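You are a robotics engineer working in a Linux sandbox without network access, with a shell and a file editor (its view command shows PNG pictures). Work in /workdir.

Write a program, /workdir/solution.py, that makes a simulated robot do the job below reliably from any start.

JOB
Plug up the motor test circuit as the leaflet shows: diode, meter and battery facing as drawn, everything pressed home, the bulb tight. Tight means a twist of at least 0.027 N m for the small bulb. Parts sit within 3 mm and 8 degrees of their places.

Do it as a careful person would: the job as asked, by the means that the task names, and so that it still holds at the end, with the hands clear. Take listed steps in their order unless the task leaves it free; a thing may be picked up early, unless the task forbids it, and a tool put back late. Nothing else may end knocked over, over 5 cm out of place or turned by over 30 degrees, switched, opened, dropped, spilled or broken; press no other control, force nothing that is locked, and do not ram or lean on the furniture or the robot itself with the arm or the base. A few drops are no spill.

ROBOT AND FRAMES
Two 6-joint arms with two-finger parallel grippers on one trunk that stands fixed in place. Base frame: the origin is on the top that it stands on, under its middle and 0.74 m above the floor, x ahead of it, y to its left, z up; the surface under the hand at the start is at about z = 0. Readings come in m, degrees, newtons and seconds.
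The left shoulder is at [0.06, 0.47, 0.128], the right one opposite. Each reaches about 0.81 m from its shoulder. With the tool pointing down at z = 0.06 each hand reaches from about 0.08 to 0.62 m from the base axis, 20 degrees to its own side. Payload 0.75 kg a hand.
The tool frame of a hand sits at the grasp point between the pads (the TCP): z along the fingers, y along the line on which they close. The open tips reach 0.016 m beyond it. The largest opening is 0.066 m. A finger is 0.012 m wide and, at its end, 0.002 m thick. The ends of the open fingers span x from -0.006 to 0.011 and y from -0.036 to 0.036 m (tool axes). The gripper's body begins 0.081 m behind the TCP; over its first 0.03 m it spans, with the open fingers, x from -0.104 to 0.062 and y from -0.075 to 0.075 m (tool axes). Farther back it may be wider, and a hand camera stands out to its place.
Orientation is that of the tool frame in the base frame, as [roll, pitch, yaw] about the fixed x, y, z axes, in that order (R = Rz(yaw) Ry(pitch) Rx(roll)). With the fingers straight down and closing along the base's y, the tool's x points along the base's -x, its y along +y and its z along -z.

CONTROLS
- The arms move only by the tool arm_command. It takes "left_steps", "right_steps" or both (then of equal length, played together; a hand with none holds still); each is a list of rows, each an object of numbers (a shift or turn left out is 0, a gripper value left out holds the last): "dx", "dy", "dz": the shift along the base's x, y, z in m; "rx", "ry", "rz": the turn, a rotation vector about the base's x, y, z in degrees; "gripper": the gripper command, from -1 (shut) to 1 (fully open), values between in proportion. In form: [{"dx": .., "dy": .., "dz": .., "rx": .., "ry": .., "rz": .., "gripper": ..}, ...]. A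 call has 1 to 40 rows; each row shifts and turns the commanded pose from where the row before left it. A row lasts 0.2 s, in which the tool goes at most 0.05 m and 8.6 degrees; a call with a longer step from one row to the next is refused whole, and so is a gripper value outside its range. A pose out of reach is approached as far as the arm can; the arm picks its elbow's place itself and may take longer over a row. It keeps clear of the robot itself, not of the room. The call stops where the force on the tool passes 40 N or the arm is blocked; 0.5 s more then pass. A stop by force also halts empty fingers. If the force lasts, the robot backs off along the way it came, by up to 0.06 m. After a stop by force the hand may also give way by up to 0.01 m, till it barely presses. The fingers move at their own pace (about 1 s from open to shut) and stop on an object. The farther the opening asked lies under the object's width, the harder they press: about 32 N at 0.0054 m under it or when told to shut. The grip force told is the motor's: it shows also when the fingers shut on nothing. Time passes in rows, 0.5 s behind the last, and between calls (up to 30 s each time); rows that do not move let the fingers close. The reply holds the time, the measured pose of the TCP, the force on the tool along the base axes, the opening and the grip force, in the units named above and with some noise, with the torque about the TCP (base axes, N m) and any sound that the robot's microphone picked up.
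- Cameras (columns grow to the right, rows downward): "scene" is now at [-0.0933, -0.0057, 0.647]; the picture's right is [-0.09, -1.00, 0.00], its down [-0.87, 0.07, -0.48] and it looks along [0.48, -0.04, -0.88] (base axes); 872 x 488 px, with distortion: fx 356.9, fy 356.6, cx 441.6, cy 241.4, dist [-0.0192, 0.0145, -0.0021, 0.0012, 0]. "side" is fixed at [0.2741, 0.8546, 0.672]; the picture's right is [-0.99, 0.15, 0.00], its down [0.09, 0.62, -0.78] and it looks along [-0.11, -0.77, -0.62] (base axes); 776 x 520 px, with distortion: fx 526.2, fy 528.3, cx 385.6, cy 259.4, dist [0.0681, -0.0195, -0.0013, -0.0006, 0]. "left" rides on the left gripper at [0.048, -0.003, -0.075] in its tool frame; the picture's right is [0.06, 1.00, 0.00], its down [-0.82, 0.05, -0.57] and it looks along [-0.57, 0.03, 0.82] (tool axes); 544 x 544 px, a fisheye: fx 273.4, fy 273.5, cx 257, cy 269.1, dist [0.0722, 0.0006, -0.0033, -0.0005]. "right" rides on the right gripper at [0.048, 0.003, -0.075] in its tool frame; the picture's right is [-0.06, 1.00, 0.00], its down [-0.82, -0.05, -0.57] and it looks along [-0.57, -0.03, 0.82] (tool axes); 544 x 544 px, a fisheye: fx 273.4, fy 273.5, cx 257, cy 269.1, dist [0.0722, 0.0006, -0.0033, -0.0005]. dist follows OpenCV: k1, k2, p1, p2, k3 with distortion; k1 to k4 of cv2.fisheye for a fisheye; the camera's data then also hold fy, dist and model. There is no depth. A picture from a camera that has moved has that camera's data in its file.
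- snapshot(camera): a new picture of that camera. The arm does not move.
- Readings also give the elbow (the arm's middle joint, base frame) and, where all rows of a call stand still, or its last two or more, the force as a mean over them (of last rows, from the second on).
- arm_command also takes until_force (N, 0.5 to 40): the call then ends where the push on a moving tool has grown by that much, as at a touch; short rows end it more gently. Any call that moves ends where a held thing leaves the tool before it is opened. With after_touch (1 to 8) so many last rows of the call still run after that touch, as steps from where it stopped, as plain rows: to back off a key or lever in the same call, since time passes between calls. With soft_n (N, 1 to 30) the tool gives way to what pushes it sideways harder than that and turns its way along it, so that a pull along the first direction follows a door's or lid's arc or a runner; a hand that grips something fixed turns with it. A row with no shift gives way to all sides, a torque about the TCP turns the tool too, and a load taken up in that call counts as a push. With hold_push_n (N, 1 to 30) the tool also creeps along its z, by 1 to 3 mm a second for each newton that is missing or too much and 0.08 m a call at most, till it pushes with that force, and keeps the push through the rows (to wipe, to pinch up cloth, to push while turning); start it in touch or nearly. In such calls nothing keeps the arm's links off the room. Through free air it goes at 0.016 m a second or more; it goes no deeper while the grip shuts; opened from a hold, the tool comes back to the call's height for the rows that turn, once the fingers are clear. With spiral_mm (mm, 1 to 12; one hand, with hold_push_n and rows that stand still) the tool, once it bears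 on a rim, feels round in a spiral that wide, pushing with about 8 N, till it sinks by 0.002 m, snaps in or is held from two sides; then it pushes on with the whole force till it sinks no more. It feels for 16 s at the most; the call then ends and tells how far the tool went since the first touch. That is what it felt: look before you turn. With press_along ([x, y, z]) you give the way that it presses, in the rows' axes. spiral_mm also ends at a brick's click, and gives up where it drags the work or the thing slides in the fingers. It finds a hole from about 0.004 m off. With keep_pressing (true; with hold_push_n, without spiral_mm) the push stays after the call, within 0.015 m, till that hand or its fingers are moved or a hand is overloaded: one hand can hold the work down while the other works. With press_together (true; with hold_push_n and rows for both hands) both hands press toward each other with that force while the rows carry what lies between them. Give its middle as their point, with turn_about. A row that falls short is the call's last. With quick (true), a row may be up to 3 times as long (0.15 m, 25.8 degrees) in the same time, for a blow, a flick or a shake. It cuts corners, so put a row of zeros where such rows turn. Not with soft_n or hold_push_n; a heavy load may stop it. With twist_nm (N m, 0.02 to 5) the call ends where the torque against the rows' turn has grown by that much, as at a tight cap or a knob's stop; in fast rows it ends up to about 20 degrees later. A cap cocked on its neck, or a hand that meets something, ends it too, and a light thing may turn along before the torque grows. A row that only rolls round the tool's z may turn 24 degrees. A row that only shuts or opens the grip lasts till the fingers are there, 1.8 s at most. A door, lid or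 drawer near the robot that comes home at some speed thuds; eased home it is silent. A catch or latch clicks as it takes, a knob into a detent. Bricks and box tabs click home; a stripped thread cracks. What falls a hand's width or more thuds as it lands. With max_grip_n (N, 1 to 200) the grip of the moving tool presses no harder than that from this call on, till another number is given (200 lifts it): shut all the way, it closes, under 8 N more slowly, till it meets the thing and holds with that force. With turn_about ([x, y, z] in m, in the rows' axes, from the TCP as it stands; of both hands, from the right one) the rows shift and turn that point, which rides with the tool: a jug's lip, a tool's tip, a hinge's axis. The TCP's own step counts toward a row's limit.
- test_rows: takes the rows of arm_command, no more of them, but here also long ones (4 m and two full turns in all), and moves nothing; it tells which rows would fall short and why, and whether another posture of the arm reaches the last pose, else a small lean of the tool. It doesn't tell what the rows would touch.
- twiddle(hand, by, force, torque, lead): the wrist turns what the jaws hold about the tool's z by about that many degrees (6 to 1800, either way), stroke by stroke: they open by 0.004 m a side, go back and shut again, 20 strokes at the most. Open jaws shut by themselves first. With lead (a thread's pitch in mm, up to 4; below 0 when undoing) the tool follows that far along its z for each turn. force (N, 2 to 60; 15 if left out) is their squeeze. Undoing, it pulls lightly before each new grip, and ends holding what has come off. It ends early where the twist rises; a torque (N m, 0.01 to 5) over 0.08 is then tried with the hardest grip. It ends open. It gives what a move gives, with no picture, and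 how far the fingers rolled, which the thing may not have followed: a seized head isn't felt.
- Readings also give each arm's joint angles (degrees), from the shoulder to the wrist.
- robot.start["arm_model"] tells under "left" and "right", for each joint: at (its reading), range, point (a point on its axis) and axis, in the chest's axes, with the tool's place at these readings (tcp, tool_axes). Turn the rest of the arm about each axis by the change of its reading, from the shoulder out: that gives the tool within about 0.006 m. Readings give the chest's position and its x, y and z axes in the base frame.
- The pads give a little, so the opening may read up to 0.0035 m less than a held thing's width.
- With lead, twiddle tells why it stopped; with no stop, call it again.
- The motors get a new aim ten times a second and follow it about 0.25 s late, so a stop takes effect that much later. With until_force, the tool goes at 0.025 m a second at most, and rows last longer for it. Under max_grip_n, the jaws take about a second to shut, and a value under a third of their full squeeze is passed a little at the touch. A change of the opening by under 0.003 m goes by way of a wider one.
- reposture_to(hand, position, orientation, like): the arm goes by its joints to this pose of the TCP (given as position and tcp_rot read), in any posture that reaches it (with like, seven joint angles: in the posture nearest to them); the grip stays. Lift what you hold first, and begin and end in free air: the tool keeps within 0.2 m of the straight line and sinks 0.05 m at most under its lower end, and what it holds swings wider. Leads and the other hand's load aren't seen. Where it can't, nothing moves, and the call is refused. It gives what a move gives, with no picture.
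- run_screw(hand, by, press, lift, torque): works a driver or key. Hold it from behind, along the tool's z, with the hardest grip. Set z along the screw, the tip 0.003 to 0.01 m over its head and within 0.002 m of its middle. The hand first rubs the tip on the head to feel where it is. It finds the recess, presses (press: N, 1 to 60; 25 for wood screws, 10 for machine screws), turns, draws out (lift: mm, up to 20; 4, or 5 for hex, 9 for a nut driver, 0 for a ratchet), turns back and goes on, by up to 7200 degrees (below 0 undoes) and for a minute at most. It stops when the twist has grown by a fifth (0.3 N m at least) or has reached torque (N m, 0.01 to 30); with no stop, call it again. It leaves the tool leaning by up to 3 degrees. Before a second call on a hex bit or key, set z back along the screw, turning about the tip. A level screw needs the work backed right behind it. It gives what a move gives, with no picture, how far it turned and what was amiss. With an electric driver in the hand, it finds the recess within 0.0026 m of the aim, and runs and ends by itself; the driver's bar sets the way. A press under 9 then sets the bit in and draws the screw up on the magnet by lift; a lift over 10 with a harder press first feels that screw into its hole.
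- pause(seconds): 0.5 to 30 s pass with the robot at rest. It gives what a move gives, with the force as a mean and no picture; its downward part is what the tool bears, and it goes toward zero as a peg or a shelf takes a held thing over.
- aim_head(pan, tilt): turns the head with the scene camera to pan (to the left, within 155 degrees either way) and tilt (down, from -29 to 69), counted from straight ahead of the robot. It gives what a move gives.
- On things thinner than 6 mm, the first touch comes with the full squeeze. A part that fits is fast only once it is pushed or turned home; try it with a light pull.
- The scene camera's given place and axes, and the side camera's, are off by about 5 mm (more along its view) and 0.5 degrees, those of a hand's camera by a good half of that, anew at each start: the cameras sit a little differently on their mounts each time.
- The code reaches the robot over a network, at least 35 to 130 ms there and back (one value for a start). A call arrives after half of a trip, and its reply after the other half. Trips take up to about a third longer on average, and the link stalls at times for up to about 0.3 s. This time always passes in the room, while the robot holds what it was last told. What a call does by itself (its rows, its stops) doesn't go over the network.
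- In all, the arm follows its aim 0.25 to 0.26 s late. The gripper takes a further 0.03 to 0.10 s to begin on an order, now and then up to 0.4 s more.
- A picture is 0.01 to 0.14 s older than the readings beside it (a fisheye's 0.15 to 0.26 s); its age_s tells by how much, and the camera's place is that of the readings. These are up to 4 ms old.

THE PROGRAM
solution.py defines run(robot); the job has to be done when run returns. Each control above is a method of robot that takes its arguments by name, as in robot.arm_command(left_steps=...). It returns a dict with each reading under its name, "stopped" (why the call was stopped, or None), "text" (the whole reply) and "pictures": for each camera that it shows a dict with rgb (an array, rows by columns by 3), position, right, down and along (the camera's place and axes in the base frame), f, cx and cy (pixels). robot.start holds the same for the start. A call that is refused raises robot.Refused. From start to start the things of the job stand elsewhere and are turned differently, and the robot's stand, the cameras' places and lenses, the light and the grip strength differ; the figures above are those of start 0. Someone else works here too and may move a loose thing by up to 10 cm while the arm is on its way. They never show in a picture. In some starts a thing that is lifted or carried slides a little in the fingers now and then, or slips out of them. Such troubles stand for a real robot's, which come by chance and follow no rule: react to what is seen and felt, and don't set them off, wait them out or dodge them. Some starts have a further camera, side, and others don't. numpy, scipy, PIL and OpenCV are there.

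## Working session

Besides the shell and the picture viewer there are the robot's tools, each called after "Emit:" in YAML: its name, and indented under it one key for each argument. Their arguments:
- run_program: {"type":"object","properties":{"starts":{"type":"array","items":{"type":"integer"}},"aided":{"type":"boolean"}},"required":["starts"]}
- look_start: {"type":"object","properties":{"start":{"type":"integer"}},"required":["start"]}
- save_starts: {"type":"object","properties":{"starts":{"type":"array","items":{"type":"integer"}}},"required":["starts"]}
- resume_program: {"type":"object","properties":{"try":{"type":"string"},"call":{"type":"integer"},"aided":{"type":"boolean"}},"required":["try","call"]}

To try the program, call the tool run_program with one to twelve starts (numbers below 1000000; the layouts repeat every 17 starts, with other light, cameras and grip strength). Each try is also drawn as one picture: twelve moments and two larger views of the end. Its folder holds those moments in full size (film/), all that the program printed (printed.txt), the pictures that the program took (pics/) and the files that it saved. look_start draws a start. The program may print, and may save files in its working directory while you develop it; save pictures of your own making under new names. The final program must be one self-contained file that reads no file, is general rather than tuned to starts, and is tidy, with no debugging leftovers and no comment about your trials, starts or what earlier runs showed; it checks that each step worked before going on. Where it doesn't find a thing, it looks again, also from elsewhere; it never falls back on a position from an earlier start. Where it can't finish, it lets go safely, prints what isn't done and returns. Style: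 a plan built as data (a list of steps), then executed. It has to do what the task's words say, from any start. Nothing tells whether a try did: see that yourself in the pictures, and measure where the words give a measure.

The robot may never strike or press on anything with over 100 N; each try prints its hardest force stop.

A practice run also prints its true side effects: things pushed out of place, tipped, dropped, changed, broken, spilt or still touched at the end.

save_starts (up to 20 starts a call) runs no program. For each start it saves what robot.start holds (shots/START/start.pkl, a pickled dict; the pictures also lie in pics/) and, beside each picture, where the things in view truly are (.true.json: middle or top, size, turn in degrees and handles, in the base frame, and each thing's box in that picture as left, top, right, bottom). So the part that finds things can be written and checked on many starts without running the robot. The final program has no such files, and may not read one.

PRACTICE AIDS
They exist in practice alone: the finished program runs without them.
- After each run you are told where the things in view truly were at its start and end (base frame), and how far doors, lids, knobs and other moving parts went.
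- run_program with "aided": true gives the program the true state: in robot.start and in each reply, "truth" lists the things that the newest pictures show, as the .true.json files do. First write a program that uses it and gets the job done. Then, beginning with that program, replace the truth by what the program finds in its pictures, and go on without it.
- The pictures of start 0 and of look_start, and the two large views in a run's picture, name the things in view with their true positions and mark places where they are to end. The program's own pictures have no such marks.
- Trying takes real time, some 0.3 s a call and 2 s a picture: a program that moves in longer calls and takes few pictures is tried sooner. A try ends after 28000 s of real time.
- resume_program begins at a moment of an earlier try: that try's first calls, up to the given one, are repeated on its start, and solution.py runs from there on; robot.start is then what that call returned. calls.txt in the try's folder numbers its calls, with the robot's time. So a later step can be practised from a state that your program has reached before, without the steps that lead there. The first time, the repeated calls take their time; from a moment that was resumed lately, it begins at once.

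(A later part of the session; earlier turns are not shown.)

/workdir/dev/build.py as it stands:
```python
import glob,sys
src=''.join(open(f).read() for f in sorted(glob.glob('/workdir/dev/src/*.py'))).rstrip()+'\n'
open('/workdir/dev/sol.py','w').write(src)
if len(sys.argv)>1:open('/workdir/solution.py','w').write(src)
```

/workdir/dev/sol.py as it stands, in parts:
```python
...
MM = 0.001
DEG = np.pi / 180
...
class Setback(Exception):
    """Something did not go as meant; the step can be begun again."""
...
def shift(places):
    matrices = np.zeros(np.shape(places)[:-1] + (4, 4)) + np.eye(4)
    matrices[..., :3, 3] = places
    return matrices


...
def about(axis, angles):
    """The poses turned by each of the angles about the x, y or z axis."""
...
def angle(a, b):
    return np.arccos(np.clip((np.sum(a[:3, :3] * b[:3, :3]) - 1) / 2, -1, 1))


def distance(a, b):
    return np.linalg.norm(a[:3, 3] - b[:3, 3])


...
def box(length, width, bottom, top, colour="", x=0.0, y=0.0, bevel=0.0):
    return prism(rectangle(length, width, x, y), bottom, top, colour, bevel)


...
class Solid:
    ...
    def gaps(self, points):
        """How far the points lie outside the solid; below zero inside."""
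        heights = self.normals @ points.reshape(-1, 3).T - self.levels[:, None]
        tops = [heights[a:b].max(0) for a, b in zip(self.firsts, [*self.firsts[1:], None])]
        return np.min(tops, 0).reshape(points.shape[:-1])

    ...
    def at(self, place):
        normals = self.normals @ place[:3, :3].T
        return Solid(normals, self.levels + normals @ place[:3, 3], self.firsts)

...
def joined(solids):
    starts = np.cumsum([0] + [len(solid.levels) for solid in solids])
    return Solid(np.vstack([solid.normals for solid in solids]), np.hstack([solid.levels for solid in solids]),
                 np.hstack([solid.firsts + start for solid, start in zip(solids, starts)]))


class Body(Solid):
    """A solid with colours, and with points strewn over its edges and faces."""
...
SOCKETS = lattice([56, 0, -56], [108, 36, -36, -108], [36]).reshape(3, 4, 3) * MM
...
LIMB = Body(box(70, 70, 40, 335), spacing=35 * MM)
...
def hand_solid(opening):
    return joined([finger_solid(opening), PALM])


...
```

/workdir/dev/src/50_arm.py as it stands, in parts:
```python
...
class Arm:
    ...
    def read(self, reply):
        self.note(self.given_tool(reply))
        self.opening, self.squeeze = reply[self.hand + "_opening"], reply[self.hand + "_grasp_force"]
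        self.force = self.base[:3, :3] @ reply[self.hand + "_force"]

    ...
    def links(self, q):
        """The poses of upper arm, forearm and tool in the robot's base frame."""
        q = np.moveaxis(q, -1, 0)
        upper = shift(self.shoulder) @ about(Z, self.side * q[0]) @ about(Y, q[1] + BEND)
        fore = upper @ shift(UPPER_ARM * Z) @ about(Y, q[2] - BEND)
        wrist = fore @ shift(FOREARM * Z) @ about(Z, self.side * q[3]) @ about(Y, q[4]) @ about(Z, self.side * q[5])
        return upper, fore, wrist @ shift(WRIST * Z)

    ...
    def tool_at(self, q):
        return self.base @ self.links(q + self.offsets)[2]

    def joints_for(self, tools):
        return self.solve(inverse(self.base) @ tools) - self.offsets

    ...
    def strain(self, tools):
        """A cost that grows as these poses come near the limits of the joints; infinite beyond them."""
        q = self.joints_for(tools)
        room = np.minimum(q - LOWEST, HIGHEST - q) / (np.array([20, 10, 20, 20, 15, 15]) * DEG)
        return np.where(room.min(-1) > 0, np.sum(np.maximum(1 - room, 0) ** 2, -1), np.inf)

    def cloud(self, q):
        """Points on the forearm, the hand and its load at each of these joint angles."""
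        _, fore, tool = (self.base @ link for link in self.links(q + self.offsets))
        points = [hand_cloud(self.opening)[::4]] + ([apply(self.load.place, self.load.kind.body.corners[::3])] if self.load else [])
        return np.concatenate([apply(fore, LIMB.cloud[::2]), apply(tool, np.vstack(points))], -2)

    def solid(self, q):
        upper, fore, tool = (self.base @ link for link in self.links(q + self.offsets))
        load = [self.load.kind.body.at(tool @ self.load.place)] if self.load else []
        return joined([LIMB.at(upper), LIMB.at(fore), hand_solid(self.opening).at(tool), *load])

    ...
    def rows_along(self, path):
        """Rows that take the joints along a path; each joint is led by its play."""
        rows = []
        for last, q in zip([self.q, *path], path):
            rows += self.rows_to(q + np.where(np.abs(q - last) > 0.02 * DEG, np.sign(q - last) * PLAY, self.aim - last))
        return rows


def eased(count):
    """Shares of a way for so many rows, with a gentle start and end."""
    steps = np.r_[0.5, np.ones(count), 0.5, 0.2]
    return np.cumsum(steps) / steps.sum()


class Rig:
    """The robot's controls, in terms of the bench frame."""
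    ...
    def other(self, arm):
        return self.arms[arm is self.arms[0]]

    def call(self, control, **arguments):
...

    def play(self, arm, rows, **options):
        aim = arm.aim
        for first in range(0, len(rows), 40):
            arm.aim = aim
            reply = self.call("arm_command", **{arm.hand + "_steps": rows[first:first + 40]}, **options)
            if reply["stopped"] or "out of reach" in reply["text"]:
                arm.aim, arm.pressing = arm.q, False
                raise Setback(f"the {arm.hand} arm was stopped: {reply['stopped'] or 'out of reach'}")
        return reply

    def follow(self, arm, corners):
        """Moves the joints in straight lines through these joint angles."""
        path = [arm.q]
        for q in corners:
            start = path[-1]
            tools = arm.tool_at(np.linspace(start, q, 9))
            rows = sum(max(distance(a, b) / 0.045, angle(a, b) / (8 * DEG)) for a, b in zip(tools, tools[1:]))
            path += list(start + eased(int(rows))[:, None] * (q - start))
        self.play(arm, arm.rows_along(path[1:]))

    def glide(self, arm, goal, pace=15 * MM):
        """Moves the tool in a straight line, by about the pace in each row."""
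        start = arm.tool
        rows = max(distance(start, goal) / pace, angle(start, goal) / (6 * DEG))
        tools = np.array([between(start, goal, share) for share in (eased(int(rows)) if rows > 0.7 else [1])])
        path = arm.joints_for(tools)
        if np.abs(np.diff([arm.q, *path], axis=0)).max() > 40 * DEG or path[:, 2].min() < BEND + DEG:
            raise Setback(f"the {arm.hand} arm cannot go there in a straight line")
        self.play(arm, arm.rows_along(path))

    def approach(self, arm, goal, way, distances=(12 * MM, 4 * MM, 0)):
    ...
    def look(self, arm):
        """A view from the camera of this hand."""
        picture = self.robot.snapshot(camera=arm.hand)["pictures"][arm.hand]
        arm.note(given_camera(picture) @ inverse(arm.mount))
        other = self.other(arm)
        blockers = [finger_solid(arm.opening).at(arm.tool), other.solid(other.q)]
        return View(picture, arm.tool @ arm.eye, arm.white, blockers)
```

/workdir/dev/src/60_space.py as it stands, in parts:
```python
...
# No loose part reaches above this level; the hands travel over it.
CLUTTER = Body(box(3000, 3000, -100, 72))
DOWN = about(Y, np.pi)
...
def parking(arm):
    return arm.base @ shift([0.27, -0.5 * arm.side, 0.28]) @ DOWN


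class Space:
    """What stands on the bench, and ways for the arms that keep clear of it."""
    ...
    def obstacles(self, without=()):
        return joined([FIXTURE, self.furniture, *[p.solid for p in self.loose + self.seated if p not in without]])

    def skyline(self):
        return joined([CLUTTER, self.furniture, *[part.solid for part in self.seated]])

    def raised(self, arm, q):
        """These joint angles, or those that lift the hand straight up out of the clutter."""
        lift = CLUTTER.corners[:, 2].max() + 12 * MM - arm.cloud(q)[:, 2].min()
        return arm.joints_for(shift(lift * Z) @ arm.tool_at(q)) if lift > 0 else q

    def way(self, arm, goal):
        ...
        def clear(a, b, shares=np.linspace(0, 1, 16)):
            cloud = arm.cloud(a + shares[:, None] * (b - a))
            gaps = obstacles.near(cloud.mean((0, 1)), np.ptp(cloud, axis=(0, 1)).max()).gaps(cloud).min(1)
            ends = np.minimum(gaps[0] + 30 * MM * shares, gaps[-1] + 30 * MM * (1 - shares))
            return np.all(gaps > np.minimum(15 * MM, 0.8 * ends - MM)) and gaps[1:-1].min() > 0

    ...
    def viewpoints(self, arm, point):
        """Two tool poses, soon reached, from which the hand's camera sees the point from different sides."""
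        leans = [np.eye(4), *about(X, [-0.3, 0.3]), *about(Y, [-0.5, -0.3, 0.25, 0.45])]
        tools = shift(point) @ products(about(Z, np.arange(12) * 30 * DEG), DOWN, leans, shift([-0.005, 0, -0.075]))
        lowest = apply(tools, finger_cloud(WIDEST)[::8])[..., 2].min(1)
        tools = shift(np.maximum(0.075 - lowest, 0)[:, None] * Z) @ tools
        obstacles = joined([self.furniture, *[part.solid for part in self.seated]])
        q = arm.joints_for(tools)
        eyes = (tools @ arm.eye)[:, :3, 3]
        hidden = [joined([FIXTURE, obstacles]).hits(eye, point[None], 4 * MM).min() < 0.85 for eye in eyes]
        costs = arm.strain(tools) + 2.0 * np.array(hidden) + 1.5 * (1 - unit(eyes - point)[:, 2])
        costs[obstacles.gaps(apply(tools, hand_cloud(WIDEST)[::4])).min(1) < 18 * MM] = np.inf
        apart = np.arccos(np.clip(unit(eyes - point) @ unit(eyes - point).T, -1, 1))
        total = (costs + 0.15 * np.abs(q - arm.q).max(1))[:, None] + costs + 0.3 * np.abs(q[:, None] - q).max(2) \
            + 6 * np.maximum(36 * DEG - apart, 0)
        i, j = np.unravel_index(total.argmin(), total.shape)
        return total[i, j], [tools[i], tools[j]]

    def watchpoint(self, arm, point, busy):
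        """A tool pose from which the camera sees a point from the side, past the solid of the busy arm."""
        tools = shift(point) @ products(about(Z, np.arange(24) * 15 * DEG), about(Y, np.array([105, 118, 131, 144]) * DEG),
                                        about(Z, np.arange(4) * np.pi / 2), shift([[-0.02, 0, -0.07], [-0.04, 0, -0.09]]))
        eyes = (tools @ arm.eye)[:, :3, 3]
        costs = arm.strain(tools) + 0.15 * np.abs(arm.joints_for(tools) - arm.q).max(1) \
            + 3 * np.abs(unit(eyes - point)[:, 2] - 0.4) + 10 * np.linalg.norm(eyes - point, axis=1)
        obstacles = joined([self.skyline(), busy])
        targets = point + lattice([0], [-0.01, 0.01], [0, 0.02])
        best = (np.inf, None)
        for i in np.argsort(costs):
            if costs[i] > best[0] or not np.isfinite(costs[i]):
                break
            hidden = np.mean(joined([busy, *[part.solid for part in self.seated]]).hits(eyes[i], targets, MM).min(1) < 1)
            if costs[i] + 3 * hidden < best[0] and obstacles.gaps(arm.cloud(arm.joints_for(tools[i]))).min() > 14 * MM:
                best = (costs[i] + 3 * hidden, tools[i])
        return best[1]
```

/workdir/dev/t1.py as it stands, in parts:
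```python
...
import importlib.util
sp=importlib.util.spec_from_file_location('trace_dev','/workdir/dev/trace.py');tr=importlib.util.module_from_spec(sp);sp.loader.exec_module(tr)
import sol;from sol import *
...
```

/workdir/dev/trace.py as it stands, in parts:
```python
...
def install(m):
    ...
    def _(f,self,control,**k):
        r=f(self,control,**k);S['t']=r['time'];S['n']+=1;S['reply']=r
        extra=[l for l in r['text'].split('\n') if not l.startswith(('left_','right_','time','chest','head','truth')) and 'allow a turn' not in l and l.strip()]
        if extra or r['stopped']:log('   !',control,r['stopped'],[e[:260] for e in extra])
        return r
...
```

Emit:
run_program:
  starts: [0,1]
  aided: true

```text
start 0: the program ran to its end; ended at 134 s after 90 calls; force stops 1, the hardest at 43 N; side effects: circuit link1 is still touched; picture: runs/009_start0/film.png
truly, at the start (base frame, m): link plug middle [0.12, 0.292, 0.007], turned -149.0 degrees; current meter middle [0.223, 0.389, 0.015], turned 9.0 degrees; bulb holder middle [0.441, 0.416, 0.01], turned -153.0 degrees; link plug middle [0.426, 0.18, 0.019], turned -147.0 degrees; fuse plug middle [0.164, 0.273, 0.018], turned 84.0 degrees; battery plug middle [0.379, 0.271, 0.029], turned -12.0 degrees; diode plug middle [0.465, -0.458, 0.018], turned 93.0 degrees; link plug middle [0.189, -0.125, 0.019], turned 131.0 degrees; resistor plug middle [0.152, -0.266, 0.01], turned -154.0 degrees; motor plug middle [0.394, -0.251, 0.028], turned 22.0 degrees; link plug middle [0.205, -0.353, 0.019], turned -14.0 degrees; speed control middle [0.512, -0.376, 0.015], turned -127.0 degrees; small bulb middle [0.219, -0.01, 0.026], turned -97.0 degrees; control knob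 middle [0.131, 0.142, 0.008], turned -17.0 degrees; test propeller middle [0.224, -0.27, 0.027], turned -90.0 degrees; motor test board middle [0.34, 0.0, 0.024], turned -90.0 degrees
truly, at the end (base frame, m): link plug middle [0.12, 0.292, 0.007], turned -149.0 degrees; current meter middle [0.223, 0.389, 0.015], turned 9.0 degrees; bulb holder middle [0.441, 0.416, 0.01], turned -153.0 degrees; link plug middle [0.284, -0.036, 0.04], turned -90.0 degrees; fuse plug middle [0.164, 0.273, 0.018], turned 84.0 degrees; battery plug middle [0.379, 0.271, 0.029], turned -12.0 degrees; diode plug middle [0.465, -0.458, 0.018], turned 93.0 degrees; link plug middle [0.189, -0.125, 0.019], turned 131.0 degrees; resistor plug middle [0.152, -0.266, 0.01], turned -154.0 degrees; motor plug middle [0.394, -0.251, 0.028], turned 22.0 degrees; link plug middle [0.205, -0.353, 0.019], turned -14.0 degrees; speed control middle [0.512, -0.376, 0.015], turned -127.0 degrees; small bulb middle [0.219, -0.01, 0.026], turned -97.0 degrees; control knob middle [0.131, 0.142, 0.008], turned -17.0 degrees; test propeller middle [0.224, -0.27, 0.027], turned -90.0 degrees; motor test board middle [0.34, 0.0, 0.024], turned -90.0 degrees
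return self.play(arm, [row for share in np.arange(1, count + 1) / count for row in arm.rows_to(start + share * (aim - start))])
           ~~~~~~~~~^^^^^^^^^^^^^^^^^^^^^^^^^^^^^^^^^^^^^^^^^^^^^^^^^^^^^^^^^^^^^^^^^^^^^^^^^^^^^^^^^^^^^^^^^^^^^^^^^^^^^^^^^^^^^^^
  File "/workdir/dev/sol.py", line 960, in play
    raise Setback(f"the {arm.hand} arm was stopped: {reply['stopped'] or 'out of reach'}")
sol.Setback: the right arm was stopped: stopped in row 2 (right hand): the force on the tool passed its limit at 43 N (the readings are from after the stop); the commanded pose is now the measured one

cpu 8.570866478 wall 200.9562542438507

start 1: the program ran to its end; ended at 130 s after 92 calls; force stops 1, the hardest at 40 N; side effects: circuit diode is still touched; picture: runs/009_start1/film.png
truly, at the start (base frame, m): link plug middle [0.14, 0.347, 0.007], turned 3.0 degrees; current meter middle [0.332, 0.339, 0.019], turned 132.0 degrees; bulb holder middle [0.224, 0.361, 0.01], turned 49.0 degrees; link plug middle [0.234, 0.144, 0.019], turned 59.0 degrees; fuse plug middle [0.208, 0.195, 0.022], turned -72.0 degrees; battery plug middle [0.407, 0.341, 0.022], turned -96.0 degrees; diode plug middle [0.39, -0.467, 0.018], turned 18.0 degrees; link plug middle [0.23, -0.448, 0.018], turned -14.0 degrees; resistor plug middle [0.213, -0.223, 0.022], turned -177.0 degrees; motor plug middle [0.275, -0.345, 0.028], turned -18.0 degrees; link plug middle [0.128, -0.183, 0.019], turned 51.0 degrees; speed control middle [0.458, -0.418, 0.02], turned -106.0 degrees; small bulb middle [0.401, 0.237, 0.026], turned 48.0 degrees; control knob middle [0.148, 0.163, 0.02], turned 121.0 degrees; test propeller middle [0.174, -0.32, 0.027], turned -90.0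 degrees; motor test board middle [0.29, -0.05, 0.024], turned -90.0 degrees
truly, at the end (base frame, m): link plug middle [0.14, 0.347, 0.007], turned 3.0 degrees; current meter middle [0.332, 0.339, 0.019], turned 132.0 degrees; bulb holder middle [0.224, 0.361, 0.01], turned 49.0 degrees; link plug middle [0.234, 0.144, 0.019], turned 59.0 degrees; fuse plug middle [0.208, 0.195, 0.022], turned -72.0 degrees; battery plug middle [0.406, 0.341, 0.021], turned -96.0 degrees; diode plug middle [0.346, -0.086, 0.04], turned -90.0 degrees; link plug middle [0.23, -0.448, 0.018], turned -14.0 degrees; resistor plug middle [0.213, -0.223, 0.022], turned -177.0 degrees; motor plug middle [0.275, -0.345, 0.028], turned -18.0 degrees; link plug middle [0.128, -0.183, 0.019], turned 51.0 degrees; speed control middle [0.458, -0.418, 0.02], turned -106.0 degrees; small bulb middle [0.401, 0.237, 0.026], turned 48.0 degrees; control knob middle [0.148, 0.163, 0.02], turned 121.0 degrees; test propeller middle [0.174, -0.32, 0.027], turned -90.0 degrees; motor test board middle [0.29, -0.05, 0.024], turned -90.0 degrees
return self.play(arm, [row for share in np.arange(1, count + 1) / count for row in arm.rows_to(start + share * (aim - start))])
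           ~~~~~~~~~^^^^^^^^^^^^^^^^^^^^^^^^^^^^^^^^^^^^^^^^^^^^^^^^^^^^^^^^^^^^^^^^^^^^^^^^^^^^^^^^^^^^^^^^^^^^^^^^^^^^^^^^^^^^^^^
  File "/workdir/dev/sol.py", line 960, in play
    raise Setback(f"the {arm.hand} arm was stopped: {reply['stopped'] or 'out of reach'}")
sol.Setback: the right arm was stopped: stopped in row 1 (right hand): the force on the tool passed its limit at 40 N (the readings are from after the stop); the commanded pose is now the measured one

cpu 8.41191473 wall 205.54255318641663
```

```bash
cd /workdir/runs; cut -c1-230 009_start0/trace.txt | grep -v "^ \+[A-Z~^r]" | head -130
```

```text
  1   3.4   follow left 1 q [-10. -27. 104.   1. 103. -10.] err [-1.1  2.1  9.2] [-1.3 -0.2 -0.1]
  2   6.0   follow right 1 q [ -9. -27. 105.   1. 102.  -9.] err [ 0.1 -0.3  6.2] [ 0.7 -0.3  0.2]
  4  11.5   follow left 1 q [52. 30. 62. -0. 89. 52.] err [  0.9  -0.  -12.5] [ 1.1  0.7 -0.2]
  5  11.5   registered 17 [-0.3 -0.6 -2.6]
  6  14.9   follow left 1 q [ 58.  25.  75.  -1.  78. -23.] err [  1.6   0.4 -11.6] [0.8 1.  0. ]
  7  14.9   registered 22 [-0.1 -0.3 -0.4]
  8  18.0   follow left 1 q [ 57.  31.  63.   1.  84. -95.] err [-2.4  0.5  0.2] [ 0.4  2.1 -0.6]
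  9  18.0   registered 16 [-0.   0.1  0.2]
 10  21.2   follow left 1 q [ 50.   9. 108.  56.  33. -81.] err [ 0.9 -1.3 -6.5] [1.2 0.  0.5]
 11  21.2   registered 14 [-0.6  2.1  1.2]
 12  26.2   follow left 3 q [ 68.  16.  90. -30.  72.  42.] err [ 0.7 -0.2  3.1] [ 1.4 -1.1 -0.1]
 13  26.2   registered 12 [-0.3 -0.   0.6]
 14  29.0   follow left 1 q [ 44.  38.  55.  16. 102.  45.] err [-1.4  0.9 -6.7] [1.  0.4 0.2]
 15  29.0   registered 16 [ 0.1 -0.1 -0.5]
 16  31.1   follow left 1 q [32. 12. 86. -0. 79. 31.] err [ 1.7 -1.3 -0.6] [-0.3  0.4 -0. ]
 17  31.1   registered 10 [ 0.4 -3.3 -0.1]
 18  33.1   follow left 1 q [ 12.   0. 100.  -1.  76.  10.] err [1.1 1.  4.1] [-0.3 -0.2 -0.4]
 19  33.1   registered 6 [ 0.2 -3.   1.2]
 20  35.0   follow left 1 q [ 32. -27. 126.  -1.  77.  30.] err [-2.6  0.3  6. ] [ 0.1 -0.8 -0.1]
 21  35.0   registered 6 [ 0.6 -0.3  0.2]
 22  37.2   follow left 1 q [ 60.  -3. 106.  -1.  74.  59.] err [ 0.   3.7 -2.9] [ 0.4 -0.4  0.5]
 23  37.2   registered 8 [ 0.8  2.1 -0.3]
 24  40.2   follow left 1 q [ -9. -27. 105.   1.  98. -10.] err [ 0.4 -2.5  2.8] [-1.8  0.2 -0. ]
 25  44.0   follow right 1 q [52. 28. 65. -0. 88. 52.] err [ -2.   -0.2 -13.5] [-1.4  0.9  0.3]
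 26  44.0   registered 18 [-1.9  0.5  1.4]
 27  47.4   follow right 1 q [ 57.  26.  73.   2.  81. -24.] err [ 1.2  1.3 -9.6] [-0.6  1.5 -0.1]
 28  47.4   registered 22 [ 0.4  1.1 -1.6]
 29  50.4   follow right 1 q [ 56.  33.  61.   2.  88. -96.] err [-2.2 -0.3  0.6] [-0.5  2.5  0.7]
 30  50.4   registered 14 [-0.3  0.5 -1.7]
 31  53.8   follow right 1 q [ 48.  10. 107.  59.  37. -84.] err [ 1.3  0.  -8.8] [-1.   0.6  0. ]
 32  53.8   registered 13 [ 0.4  3.8 -2.6]
 33  59.0   follow right 3 q [ 66.  16.  89. -28.  75.  39.] err [ 0.9 -1.5  3.6] [-1.3 -0.7  0.3]
 34  59.0   registered 12 [ 0.2  0.  -0. ]
 35  61.8   follow right 1 q [ 43.  39.  52.  18. 107.  44.] err [-2.7  0.2 -4.6] [-1.2  0.1 -0.2]
 36  61.8   registered 15 [ 0.3  0.7 -0.4]
 37  63.9   follow right 1 q [31. 13. 84.  2. 83. 30.] err [2.9 1.9 1.1] [0.1 0.5 0.1]
 38  63.9   registered 0 [-0. -0.  0.]
 39  65.8   follow right 1 q [10.  2. 99.  2. 78.  9.] err [ 0.4 -2.9  2.3] [ 0.5 -0.2  0. ]
 40  65.8   registered 0 [0. 0. 0.]
 41  67.7   follow right 1 q [ 29. -25. 124.   1.  78.  27.] err [ 2.  -0.4  8.7] [ 0.7 -1.6  0.1]
 42  67.7   registered 6 [ 2.3  3.1 -1.6]
 43  69.8   follow right 1 q [ 59.  -3. 106.   0.  77.  58.] err [-3.7 -3.8 -4.2] [-0.9 -0.3  0. ]
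 44  69.8   registered 7 [-0.3 -2.3 -0.9]
 45  72.8   follow right 1 q [ -9. -26. 105.   3. 101. -10.] err [0.8 4.6 6.7] [ 1.6 -0.3 -0.1]
 45  72.8 ===== link cpu 4 wall 102
 46  73.6   grip left 66.0 -> 66.0 0.0 moved [-0.   0.   0.1] [-0.2 -0.2  0.1]
 47  77.2   follow left 2 q [31. 17. 95. 15. 57. 23.] err [-1.  -1.  -5.1] [0.6 0.4 0.3]
 49  81.9   follow left 5 q [43. 43. 51. -6. 99. 70.] err [-1.1 -2.2 -8.8] [ 0.8  1.  -0.7]
 50  81.9  search #1 link at [ 90.  173.6  18.8] tilt 90 score [234, 234, 191, 190] share 0.68 cpu 1.3
 50  81.9  route link 42 950 cost 3.1 l/w32/l15/c0.4+0.2/g6.5 r/w14/l52/c0.1+0.0/g5.0 r/w14/l0/c0.1+0.0/g6.5
 51  90.5   follow left 5 q [ 37.  16. 102.   6.  46. -26.] err [-1.5  2.  -9.6] [0.6 0.6 0. ]
 52  91.5   grip left 45.0 -> 45.0 0.0 moved [-0.4  0.5 -2.4] [-0.1 -0.  -0. ]
 53  91.5  refit #2 link moved [ 0.9  0.4 -0.4] [-0.2 -0.  -0. ] score 254 share 0.75 len 181
 54  93.4   glide left 24 err [ -3.5   2.8 -10.4] [ 0.6  1.4 -0. ] dq [-0.2, 0.99, 0.51, 0.6, 0.04, -0.57]
 55  94.5   glide left 7 err [-2.4  1.3 -7.4] [0.8 0.7 0.1] dq [0.18, 0.78, 0.18, -0.42, 0.05, 0.54]
 56  95.4   glide left 5 err [-0.1 -1.2 -0.7] [ 0.1  0.  -0.5] dq [0.13, 0.23, -0.26, -0.03, 0.16, -0.36]
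 57  96.6   grip left 0.0 -> 30.9 32.0 moved [ 1.7 -1.4  0.8] [-0.1 -0.  -0. ]
 58  98.6   glide left 45 err [-0.6  0.4 -9.5] [0.5 0.7 0.1] dq [0.01, 1.09, 0.16, 0.03, -0.37, 0.05]
 59 101.4   follow left 2 q [ 57.   5.  92.  22.  29. -29.] err [ 3.9 -5.4 -0.9] [-0.  -0.1  0.3]
 60 104.6   follow right 1 q [38. 14. 76. 51. 74. 11.] err [  0.4  -0.4 -11.3] [-1.2  0.9 -0.6]
 61 106.0   grip right 24.0 -> 24.6 0.0 moved [0.  0.2 0.9] [0.8 1.1 0.1]
 63 106.0  refit #3 link moved [0.1 0.1 1.1] [-1.4 -0.1 -0.3] score 101 share 0.92 len 66
 63 106.0  refit #4 link moved [ 0.1  0.  -0.2] [ 0.  0. -0.] score 102 share 0.92 len 66
 64 108.0   glide right 24 err [ 1.8  2.7 -2.9] [ 0.   0.3 -0.1] dq [0.07, 0.68, -0.4, 0.17, -0.2, 0.1]
 65 108.0  refit #5 link moved [ 0.9  0.3 -1.5] [-0.1  0.2 -0.1] score 105 share 0.92 len 67
 66 109.6   glide right 11 err [ 2.8  2.3 -1.2] [ 0.2 -0.1 -0. ] dq [-0.05, 0.66, -0.66, 0.14, -0.11, -0.15]
 67 110.4   glide right 6 err [0.6 0.7 0.5] [-0.  -0.   0.1] dq [0.02, 0.21, -0.42, -0.09, 0.15, 0.13]
 68 111.2   glide right 3 err [-1.3  0.7 -0.3] [-0.1  0.   0.1] dq [0.2, -0.01, 0.01, -0.15, -0.03, 0.19]
 69 112.1   grip right 0.0 -> 12.9 31.8 moved [-0.5 -0.2  0.1] [-0.9  0.8  1.2]
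 70 113.1   grip left 42.0 -> 42.0 0.0 moved [ 0.   0.4 -0. ] [ 0.1 -0.3 -0.8]
 71 115.2   glide left 65 err [ 2.3 -1.6  6.6] [-0.5 -0.7  0. ] dq [-0.06, 0.17, -1.08, -0.31, 0.11, 0.04]
 72 120.0   follow right 3 q [ 63.  30.  74.   1.  78. -29.] err [-1.2 -0.8 -3.6] [-0.9  0.9  0.4]
 72 120.0 no watchpoint
 73 120.0   registered 6 [-1.1  0.1 -0.3]
 73 120.0  refit #6 link moved [ 0.3 -2.   3.4] [1.1 0.5 0.6] score 170 share 0.99 len 89
 73 120.0  refit #7 link moved [ 0.3 -2.   3.4] [1.1 0.5 0.6] score 170 share 0.99 len 89
 73 120.0  own-two at tips [0. 0. 0.] [-0. -0. -0.]  two vs goal [-1.9 -2.2 25.4] [0.4 1.4 1.2]
 74 121.8   glide right 11 err [-1.5 -1.7 -7.9] [-0.9  0.7  0.8] dq [-0.02, 0.76, 0.29, 0.23, 0.03, -0.88]
 75 122.6   glide right 5 err [-0.7 -1.1 -5.4] [-0.6  0.2 -0.3] dq [0.06, 0.52, 0.2, -0.11, -0.05, 0.37]
 76 122.6   registered 3 [-1.1  0.2 -0.5]
 76 122.6  refit #8 link moved [-0.1 -0.  -0.1] [-0.3  0.4 -0.1] score 182 share 0.94 len 91
 76 122.6  refit #9 link moved [-0.1 -0.  -0.1] [-0.3  0.4 -0.1] score 182 share 0.94 len 91
 76 122.6  own-two at tips [0. 0. 0.] [ 0. -0.  0.]  two vs goal [-0.  -0.9  4.5] [-0.9  0.6 -0.3]
 77 123.6   glide right 1 err [-0.3 -0.7 -5.5] [-0.4  0.1 -0. ] dq [0.04, 0.47, 0.3, -0.1, -0.34, 0.07]
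 78 124.4   glide right 4 err [-1.2 -1.2 -3.4] [-0.3  0.2 -0. ] dq [0.05, 0.15, 0.43, 0.04, -0.2, 0.04]
 79 124.4   registered 4 [-0.7  0.6 -0.7]
 79 124.4  refit #10 link moved [-0.   0.1 -0.1] [ 0.2  0.2 -0. ] score 176 share 0.95 len 90
 79 124.4  refit #11 link moved [-0.   0.1 -0.1] [ 0.2  0.2 -0. ] score 176 share 0.95 len 90
 79 124.4  own-two at tips [0. 0. 0.] [ 0. -0. -0.]  two vs goal [-0.3 -0.3 -0.3] [ 0.   0.4 -0.1]
 80 125.4   glide right 1 err [-1.  -0.7 -0.8] [-0.3  0.   0.1] dq [0.1, 0.01, 0.14, -0.09, 0.12, 0.03]
 81 126.4   press right [0. 0. 0.] z 64.6 err [-0.7  0.2 -0. ] [ 0.2 -0.3 -0.1] F [4.  8.4 4.5] open 12.9
 81 126.4    height 11.2
 82 127.2   press right [0. 0. 0.] z 64.4 err [-0.7  0.2  2.8] [ 0.3 -0.2 -0.1] F [0.7 1.2 3.4] open 12.9
 82 127.2    height 11.0
 83 128.2   press right [-0. -0. -4.] z 59.6 err [-0.5  0.2 -1.8] [-0.1 -0.1 -0.1] F [0.5 1.6 6.9] open 12.9
 83 128.2    height 6.2
 84 128.9   press right [-0. -0. -4.] z 55.8 err [-0.7  0.1 -0.8] [ 0.2 -0.1  0. ] F [ 3.   7.5 11.5] open 12.9
 84 128.9    height 2.4
 85 129.7    ! arm_command None ['heard: snap']
 85 129.7   press right [-0. -0. -4.] z 54.0 err [-0.6  0.   1.2] [ 0.1 -0.1  0. ] F [-1.9 -2.5 10.7] open 12.9
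 85 129.7    height 0.6
 86 130.5   press right [-0. -0. -4.] z 53.9 err [-0.6  0.   2.9] [ 0.2 -0.1  0. ] F [ 0.2  0.5 16.5] open 12.9
 86 130.5    height 0.5
 87 131.5   press right [-0. -0. -8.] z 53.6 err [-0.6  0.1  2.7] [ 0.3 -0.1  0. ] F [ 1.2  1.1 27.6] open 12.9
 87 131.5    height 0.2
 88 132.4   press right [ -0.  -0. -12.] z 53.0 err [-0.5  0.1  2.4] [ 0.3 -0.1  0. ] F [-0.2 -0.5 35.8] open 12.9
 88 132.4    height -0.4
 89 133.5    ! arm_command stopped in row 2 (right hand): the force on the tool passed its limit at 43 N (the readings are from after the stop); the commanded pose is now the measured one ['stops so far: 1, the hardest at 43 N', '
 89 133.5 SETBACK the right arm was stopped: stopped in row 2 (right hand): the force on the tool passed its limit at 43 N (the readings are from after the stop); the commanded pose is now the measured one
 89 133.5 Traceback (most recent call last):
    if not put(w,route[-1],OFF[n]) and not put(w,route[-1],0*Z):break
    z=height();rig.press(arm,shift((z-.003)*Z)@target,-F*Z);log('   height %.1f'%(height()*1000))
    f=getattr(owner,name);setattr(owner,name,functools.wraps(f)(lambda *a,**k:g(f,*a,**k)))
sol.Setback: the right arm was stopped: stopped in row 2 (right hand): the force on the tool passed its limit at 43 N (the readings are from after the stop); the commanded pose is now the measured one
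```

```bash
cd /workdir/dev; cat > sheet.py <<'E'
import sys,glob,cv2,numpy as np
# sheet.py RUN first last [width]
fs=[f for f in sorted(glob.glob(f'/workdir/runs/{sys.argv[1]}/f/*.jpg')) if int(sys.argv[2])<=int(f[-7:-4])<=int(sys.argv[3])]
W=1560;rows=[[]]
for f in fs:
    im=cv2.imread(f)
    if sum(i.shape[1] for i in rows[-1])+im.shape[1]>W:rows.append([])
    rows[-1].append(im)
cv2.imwrite('/workdir/v/a.png',np.vstack([np.pad(np.hstack(r),((0,0),(0,W-sum(i.shape[1] for i in r)),(0,0))) for r in rows]))
E
python3 sheet.py 009_start0 1 30; cut -c1-200 ../runs/009_start1/trace.txt | grep -v "^ \+[A-Z~^r]" | sed -n '/=====/,$p' | head -60
```

```text
 45  71.7 ===== diode cpu 4 wall 100
 46  72.5   grip right 66.0 -> 66.0 0.0 moved [-0.   0.   0.1] [-0.   0.   0.3]
 47  75.9   follow right 2 q [ 14.  13. 104. -14.  78. -41.] err [ 0.1 -3.1 -1.7] [ 0.3  0.7 -0.1]
 49  80.7   follow right 5 q [-10. -13. 132.  18.  45. -49.] err [-0.2  1.5 -0.2] [0.1 0.3 0. ]
 50  80.7  search #1 diode at [  99.9 -415.5   24.7] tilt 1 score [393, 392, 256, 256] share 0.96 cpu 1.6
 50  80.7  route diode 311 334 cost 0.1 r/w36/l0/c0.1+0.0/g6.5 r/w36/l0/c0.1+0.0/g6.5
 51  88.4   follow right 5 q [  -1.   -1.  121.    5.   56. -110.] err [-0.1 -0.2 -1.3] [0.9 0.8 0.5]
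 52  89.4   grip right 49.0 -> 49.0 0.1 moved [-0.   0.1  0.1] [-0.4 -0.1 -1.6]
 53  89.4  refit #2 diode moved [-0.4  0.1  0. ] [-0.5 -0.7 -0.1] score 389 share 0.97 len 216
 54  91.4   glide right 30 err [-0.5 -0.4 -2.4] [0.1 0.4 0. ] dq [-0.16, 0.47, -0.04, 0.17, 0.02, -0.27]
 55  92.2   glide right 6 err [-0.3  0.5 -2.1] [-0.3  0.6  0.1] dq [0.31, 0.56, -0.22, -0.44, 0.26, 0.51]
 56  92.9   glide right 2 err [-0.4  0.4 -1.2] [-0.2 -0.2  0.1] dq [0.23, -0.02, 0.34, -0.33, -0.54, 0.31]
 57  94.1   grip right 0.0 -> 34.8 32.9 moved [0. 0. 0.] [-0.1 -0.   0.1]
 58  96.1   glide right 45 err [-4.4 -1.1 -3.6] [-0.3  0.7 -0.1] dq [0.03, 0.05, 0.73, -0.37, -0.05, 0.34]
 59 101.0   follow right 3 q [53. 27. 77.  3. 74. 53.] err [ 3.6 -0.7 -4.3] [-2.5  1.   0. ]
 59 101.0 no watchpoint
 60 101.0   registered 10 [-0.4 -0.3  0. ]
 60 101.0  refit #3 diode moved [-1.1  0.1  0. ] [-1.3  1.3 -1. ] score 378 share 0.98 len 180
 60 101.0  refit #4 diode moved [-1.1  0.1  0. ] [-1.3  1.3 -1. ] score 378 share 0.98 len 180
 60 101.0  own-two at tips [0. 0. 0.] [ 0. -0.  0.]  two vs goal [ 0.9 -2.8 22.2] [-3.7  2.4 -1. ]
 61 102.6   glide right 8 err [ -0.5  -1.4 -14.5] [-1.7  1.1 -0.3] dq [0.02, 1.96, -0.31, -0.14, 0.38, 0.38]
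 62 103.9   glide right 11 err [-0.7  0.4 -4.1] [-0.1  0.3  0.4] dq [0.02, 0.41, 0.15, 0.22, -0.3, -0.43]
 63 103.9   registered 4 [-1.  -0.6 -0.1]
 63 103.9  refit #5 diode moved [-0.1 -0.  -0. ] [-0.1  0.4 -0.1] score 386 share 0.98 len 181
 63 103.9  refit #6 diode moved [-0.1 -0.  -0. ] [-0.1  0.4 -0.1] score 386 share 0.98 len 181
 63 103.9  own-two at tips [0. 0. 0.] [-0.  0.  0.]  two vs goal [-1.9  0.1  5.8] [-0.3  0.8  0.4]
 64 105.0   glide right 1 err [-0.2 -0.5  0.3] [ 0.2 -0.2 -0.1] dq [-0.01, -0.26, 0.38, -0.03, -0.36, 0.08]
 65 105.7   glide right 2 err [-1.6 -0.5  1.8] [0.1 0.  0.1] dq [0.09, -0.4, 0.28, 0.1, 0.08, -0.06]
 66 105.7   registered 4 [-0.4 -0.1 -0.3]
 66 105.7  refit #7 diode moved [-0.1 -0.   0.2] [-0.2 -0.1 -0.1] score 379 share 0.97 len 181
 66 105.7  refit #8 diode moved [-0.1 -0.   0.2] [-0.2 -0.1 -0.1] score 379 share 0.97 len 181
 66 105.7  own-two at tips [0. 0. 0.] [-0. -0. -0.]  two vs goal [-1.2 -0.   5.6] [ 0.1 -0.1  0.1]
 67 106.7   glide right 5 err [-0.8  0.4 -0.5] [-0.1  0.1  0.2] dq [0.08, 0.09, -0.04, 0.06, 0.06, -0.13]
 68 107.5   press right [0. 0. 0.] z 69.0 err [0.3 1.4 1.4] [ 0.4 -0.2  0.2] F [ 4.3  6.6 12.3] open 34.8
 68 107.5    height 12.8
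 69 108.2   press right [0. 0. 0.] z 69.0 err [0.5 1.6 3. ] [ 0.5 -0.3  0.1] F [ 5.3  7.5 15. ] open 34.8
 69 108.2    height 12.8
 70 109.2   press right [-0. -0. -4.] z 68.6 err [0.5 1.8 2.6] [ 0.5 -0.3  0.2] F [ 4.8  8.3 24.1] open 34.8
 70 109.2    height 12.4
 71 110.2   press right [-0. -0. -8.] z 68.2 err [0.4 2.  2.6] [ 0.5 -0.3 -0.2] F [ 1.9  3.1 30.5] open 34.8
 71 110.2    height 12.0
 72 111.5   press right [0. 0. 0.] z 69.0 err [ 0.4 -0.1  0.8] [ 0.1 -0.1  0. ] F [3.9 6.7 7.5] open 34.8
 72 111.5 MISSED
 73 112.9   glide right 17 err [-0.6 -0.7 -3.8] [-0.4  0.3  0.1] dq [0.02, 0.36, 0.16, -0.02, -0.05, -0.03]
 74 116.5   follow right 5 q [53. 23. 82.  4. 67. 52.] err [2.1 2.2 3.2] [ 0.8 -0.5 -0.1]
 74 116.5 no watchpoint
 75 116.5   registered 13 [-0.4 -0.   0.1]
 75 116.5  refit #9 diode moved [-0.   0.   0.3] [-0.4 -0.4  0. ] score 406 share 0.98 len 182
 75 116.5  refit #10 diode moved [-0.   0.   0.3] [-0.4 -0.4  0. ] score 406 share 0.98 len 182
 75 116.5  own-two at tips [0. 0. 0.] [-0.  0. -0.]  two vs goal [ 2.1  2.4 29.9] [ 0.5 -0.9 -0.1]
 76 118.2   glide right 16 err [-0.2  0.9  0. ] [ 0.1  0.  -0.1] dq [0.05, 0.07, -0.12, 0.08, -0.0, 0.08]
 77 119.0   glide right 4 err [ 1.   0.1 -0.3] [ 0.  -0.1  0.1] dq [-0.04, 0.08, -0.07, -0.12, -0.1, -0.09]
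 78 119.0   registered 4 [-1.2  0.7  0.9]
 78 119.0  refit #11 diode moved [ 0.1  0.  -0.3] [ 0.   0.1 -0.1] score 383 share 0.98 len 181
 78 119.0  refit #12 diode moved [ 0.1  0.  -0.3] [ 0.   0.1 -0.1] score 383 share 0.98 len 181
 78 119.0  own-two at tips [0. 0. 0.] [ 0. -0.  0.]  two vs goal [ 0.3  0.3 10.1] [0.2 0.2 0. ]
 79 120.0   glide right 4 err [ 0.1 -0.6 -0.4] [-0.   0.1  0. ] dq [-0.09, 0.01, 0.07, 0.11, 0.03, -0.14]
 80 120.8   glide right 2 err [-0.1 -0.6 -0.8] [-0.   0.1  0. ] dq [-0.08, 0.02, 0.13, 0.12, -0.05, -0.16]
 81 120.8   registered 2 [-0.6 -0.1  0.4]
 81 120.8  refit #13 diode moved [-0.   0.  -0.1] [-0.   0.4 -0. ] score 381 share 0.97 len 180
```

View /workdir/v/a.png

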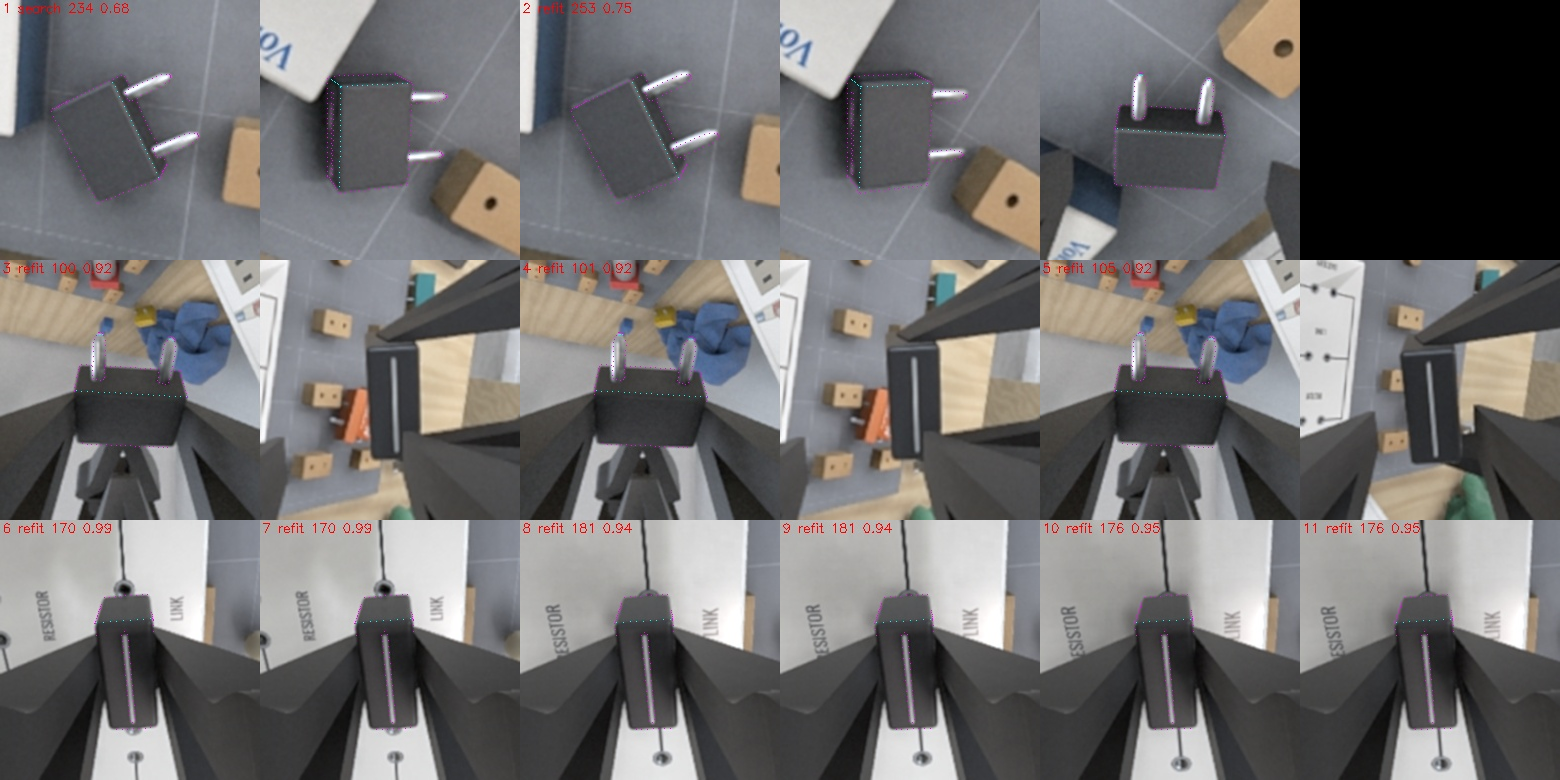

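```bash
cd /workdir/dev; python3 - <<'E'
p='src/50_arm.py';s=open(p).read()
a=s.index('    def play(');b=s.index('    def glide(')
s=s[:a]+'''    def play(self, arm, rows, **options):
        for first in range(0, len(rows), 40):
            reply = self.call("arm_command", **{arm.hand + "_steps": rows[first:first + 40]}, **options)
            if reply["stopped"] or "out of reach" in reply["text"]:
                arm.aim, arm.pressing = arm.q, False
                raise Setback(f"the {arm.hand} arm was stopped: {reply['stopped'] or 'out of reach'}")
        return reply

    def run_along(self, arm, path):
        rows = arm.rows_along(path)
        lead = arm.aim - path[-1]
        self.play(arm, rows)
        arm.aim = arm.q + lead

    def follow(self, arm, corners):
        """Moves the joints in straight lines through these joint angles, slowing down at each."""
        shares = np.linspace(0, 1, 9)[1:]
        fine = np.vstack([arm.q] + [a + shares[:, None] * (b - a) for a, b in zip([arm.q, *corners], corners)])
        tools = arm.tool_at(fine)
        rows = np.array([max(distance(a, b) / 0.045, angle(a, b) / (8 * DEG)) for a, b in zip(tools, tools[1:])])
        rows = np.r_[0, np.cumsum(rows + 0.3 * np.isin(np.arange(len(rows)) % 8, (0, 7)))]
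        self.run_along(arm, np.array([np.interp(eased(int(rows[-1])) * rows[-1], rows, joint) for joint in fine.T]).T)

'''+s[b:]
s=s.replace("        self.play(arm, arm.rows_along(path))\n","        self.run_along(arm, path)\n")
s=s.replace('''    def solid(self, q):
        upper, fore, tool = (self.base @ link for link in self.links(q + self.offsets))
        load = [self.load.kind.body.at(tool @ self.load.place)] if self.load else []
''','''    def solid(self, q, loaded=True):
        upper, fore, tool = (self.base @ link for link in self.links(q + self.offsets))
        load = [self.load.kind.body.at(tool @ self.load.place)] if self.load and loaded else []
''').replace("other.solid(other.q)]\n        return View","other.solid(other.q, loaded=False)]\n        return View")
open(p,'w').write(s)
p='src/60_space.py';s=open(p).read()
s=s.replace("+ 12 * MM - arm.cloud(q)[:, 2].min()","+ 14 * MM - arm.cloud(q)[:, 2].min()").replace("if lift > 0 else q","if lift > 5 * MM else q")
s=s.replace("            return np.all(gaps > np.minimum(15 * MM, 0.8 * ends - MM)) and gaps[1:-1].min() > 0","            return np.all(gaps > np.minimum(15 * MM, 0.8 * ends - MM)) and gaps[1:-1].min() > 0")
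s=s.replace("CLUTTER = Body(box(3000, 3000, -100, 72))","CLUTTER = Body(box(3000, 3000, -100, 66))").replace("+ 14 * MM - arm","+ 22 * MM - arm").replace("np.maximum(0.075 - lowest, 0)","np.maximum(0.086 - lowest, 0)")
s=s.replace("        obstacles = joined([self.skyline(), busy])","        obstacles = joined([self.obstacles(), busy])")
open(p,'w').write(s)
p='trace.py';s=open(p).read()
s=s.replace("S['reply']=r\n","S['reply']=r\n        with open('calls.pkl','ab') as g:pickle.dump((control,k,{a:b for a,b in r.items() if a not in('pictures','text','arm_model')}),g)\n")
open(p,'w').write(s)
E
python3 build.py; cat > dbg.py <<'E'
from ds import *
class R:pass
def setup(k):
    st=pickle.load(open(f'/workdir/shots/{k}/start.pkl','rb'));O=pickle.load(open(f'/workdir/data/s{k}.pkl','rb'))[0]['O']
    r=R();r.start=st;rig=Rig(r);stand=shift([-O[0,3],-O[1,3],0])
    for a in rig.arms:a.base=stand;a.q=a.aim=a.joints_for(parking(a))
    return rig,Space(rig,stand)
if __name__=='__main__':
  for k in(0,1):
    rig,sp=setup(k)
    for arm in rig.arms:
      for (i,j) in((0,0),(0,3),(1,1),(2,0),(2,3)):
        for yaw in(0,90):
            T=shift(SOCKETS[i,j]+.06*Z)@about(Z,arm.side*yaw*DEG)@DOWN
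            if not np.isfinite(arm.strain(T)):continue
            q=arm.joints_for(T);busy=joined([hand_solid(.03).at(shift(-d*Z)@T) for d in(0,.02,.04)]+[LIMB.at(arm.base@arm.links(q)[1])]);t=time.process_time()
            w=rig.other(arm);W=sp.watchpoint(w,SOCKETS[i,j]+.015*Z,busy)
            print(k,arm.hand,i,j,yaw,None if W is None else((W@w.eye)[:3,3]-SOCKETS[i,j],W[:3,2],W[:3,0]),'%.2f'%(time.process_time()-t))
E
python3 dbg.py
```

```text
0 left 0 0 0 (array([-0.161,  0.003,  0.051]), array([ 0.966,  0.   , -0.259]), array([-0.259,  0.   , -0.966])) 0.06
0 left 0 0 90 (array([-0.157, -0.038,  0.051]), array([ 0.933,  0.25 , -0.259]), array([-0.25 , -0.067, -0.966])) 0.06
0 left 1 1 0 (array([ 0.078, -0.141,  0.051]), array([-0.483,  0.837, -0.259]), array([ 0.129, -0.224, -0.966])) 0.08
0 left 1 1 90 (array([-0.141, -0.078,  0.051]), array([ 0.837,  0.483, -0.259]), array([-0.224, -0.129, -0.966])) 0.09
0 left 2 0 0 (array([ 0.078, -0.141,  0.051]), array([-0.483,  0.837, -0.259]), array([ 0.129, -0.224, -0.966])) 0.06
0 left 2 0 90 (array([-0.107, -0.102,  0.026]), array([ 0.683,  0.683, -0.259]), array([-0.183, -0.183, -0.966])) 0.09
0 right 0 3 0 (array([-0.161, -0.003,  0.051]), array([ 0.966,  0.   , -0.259]), array([-0.259,  0.   , -0.966])) 0.05
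0 right 0 3 90 (array([-0.156,  0.039,  0.051]), array([ 0.933, -0.25 , -0.259]), array([-0.25 ,  0.067, -0.966])) 0.06
0 right 2 3 0 (array([0.078, 0.141, 0.051]), array([-0.483, -0.837, -0.259]), array([ 0.129,  0.224, -0.966])) 0.06
0 right 2 3 90 (array([-0.106,  0.102,  0.027]), array([ 0.683, -0.683, -0.259]), array([-0.183,  0.183, -0.966])) 0.09
1 left 0 0 0 (array([-0.161,  0.003,  0.049]), array([ 0.966,  0.   , -0.259]), array([-0.259,  0.   , -0.966])) 0.07
1 left 0 0 90 (array([-0.157, -0.039,  0.049]), array([ 0.933,  0.25 , -0.259]), array([-0.25 , -0.067, -0.966])) 0.08
1 left 1 1 0 (array([ 0.078, -0.141,  0.049]), array([-0.483,  0.837, -0.259]), array([ 0.129, -0.224, -0.966])) 0.10
1 left 1 1 90 (array([-0.157, -0.039,  0.049]), array([ 0.933,  0.25 , -0.259]), array([-0.25 , -0.067, -0.966])) 0.10
1 left 2 0 0 (array([ 0.078, -0.141,  0.049]), array([-0.483,  0.837, -0.259]), array([ 0.129, -0.224, -0.966])) 0.09
1 left 2 0 90 (array([ 0.104, -0.057,  0.13 ]), array([-0.654,  0.377, -0.656]), array([-0.568,  0.328,  0.755])) 0.10
1 right 0 3 0 (array([-0.115,  0.032,  0.129]), array([ 0.729, -0.195, -0.656]), array([ 0.634, -0.17 ,  0.755])) 0.05
1 right 0 3 90 (array([-0.156,  0.04 ,  0.051]), array([ 0.933, -0.25 , -0.259]), array([-0.25 ,  0.067, -0.966])) 0.06
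1 right 1 1 0 (array([0.079, 0.14 , 0.051]), array([-0.483, -0.837, -0.259]), array([ 0.129,  0.224, -0.966])) 0.09
1 right 1 1 90 (array([-0.14 ,  0.079,  0.051]), array([ 0.837, -0.483, -0.259]), array([-0.224,  0.129, -0.966])) 0.10
1 right 2 0 0 (array([-0.156,  0.034,  0.059]), array([ 0.933, -0.25 , -0.259]), array([-0.259, -0.966,  0.   ])) 0.06
1 right 2 0 90 (array([0.103, 0.105, 0.026]), array([-0.683, -0.683, -0.259]), array([ 0.183,  0.183, -0.966])) 0.09
1 right 2 3 0 (array([0.079, 0.14 , 0.051]), array([-0.483, -0.837, -0.259]), array([ 0.129,  0.224, -0.966])) 0.05
1 right 2 3 90 None 0.10
```

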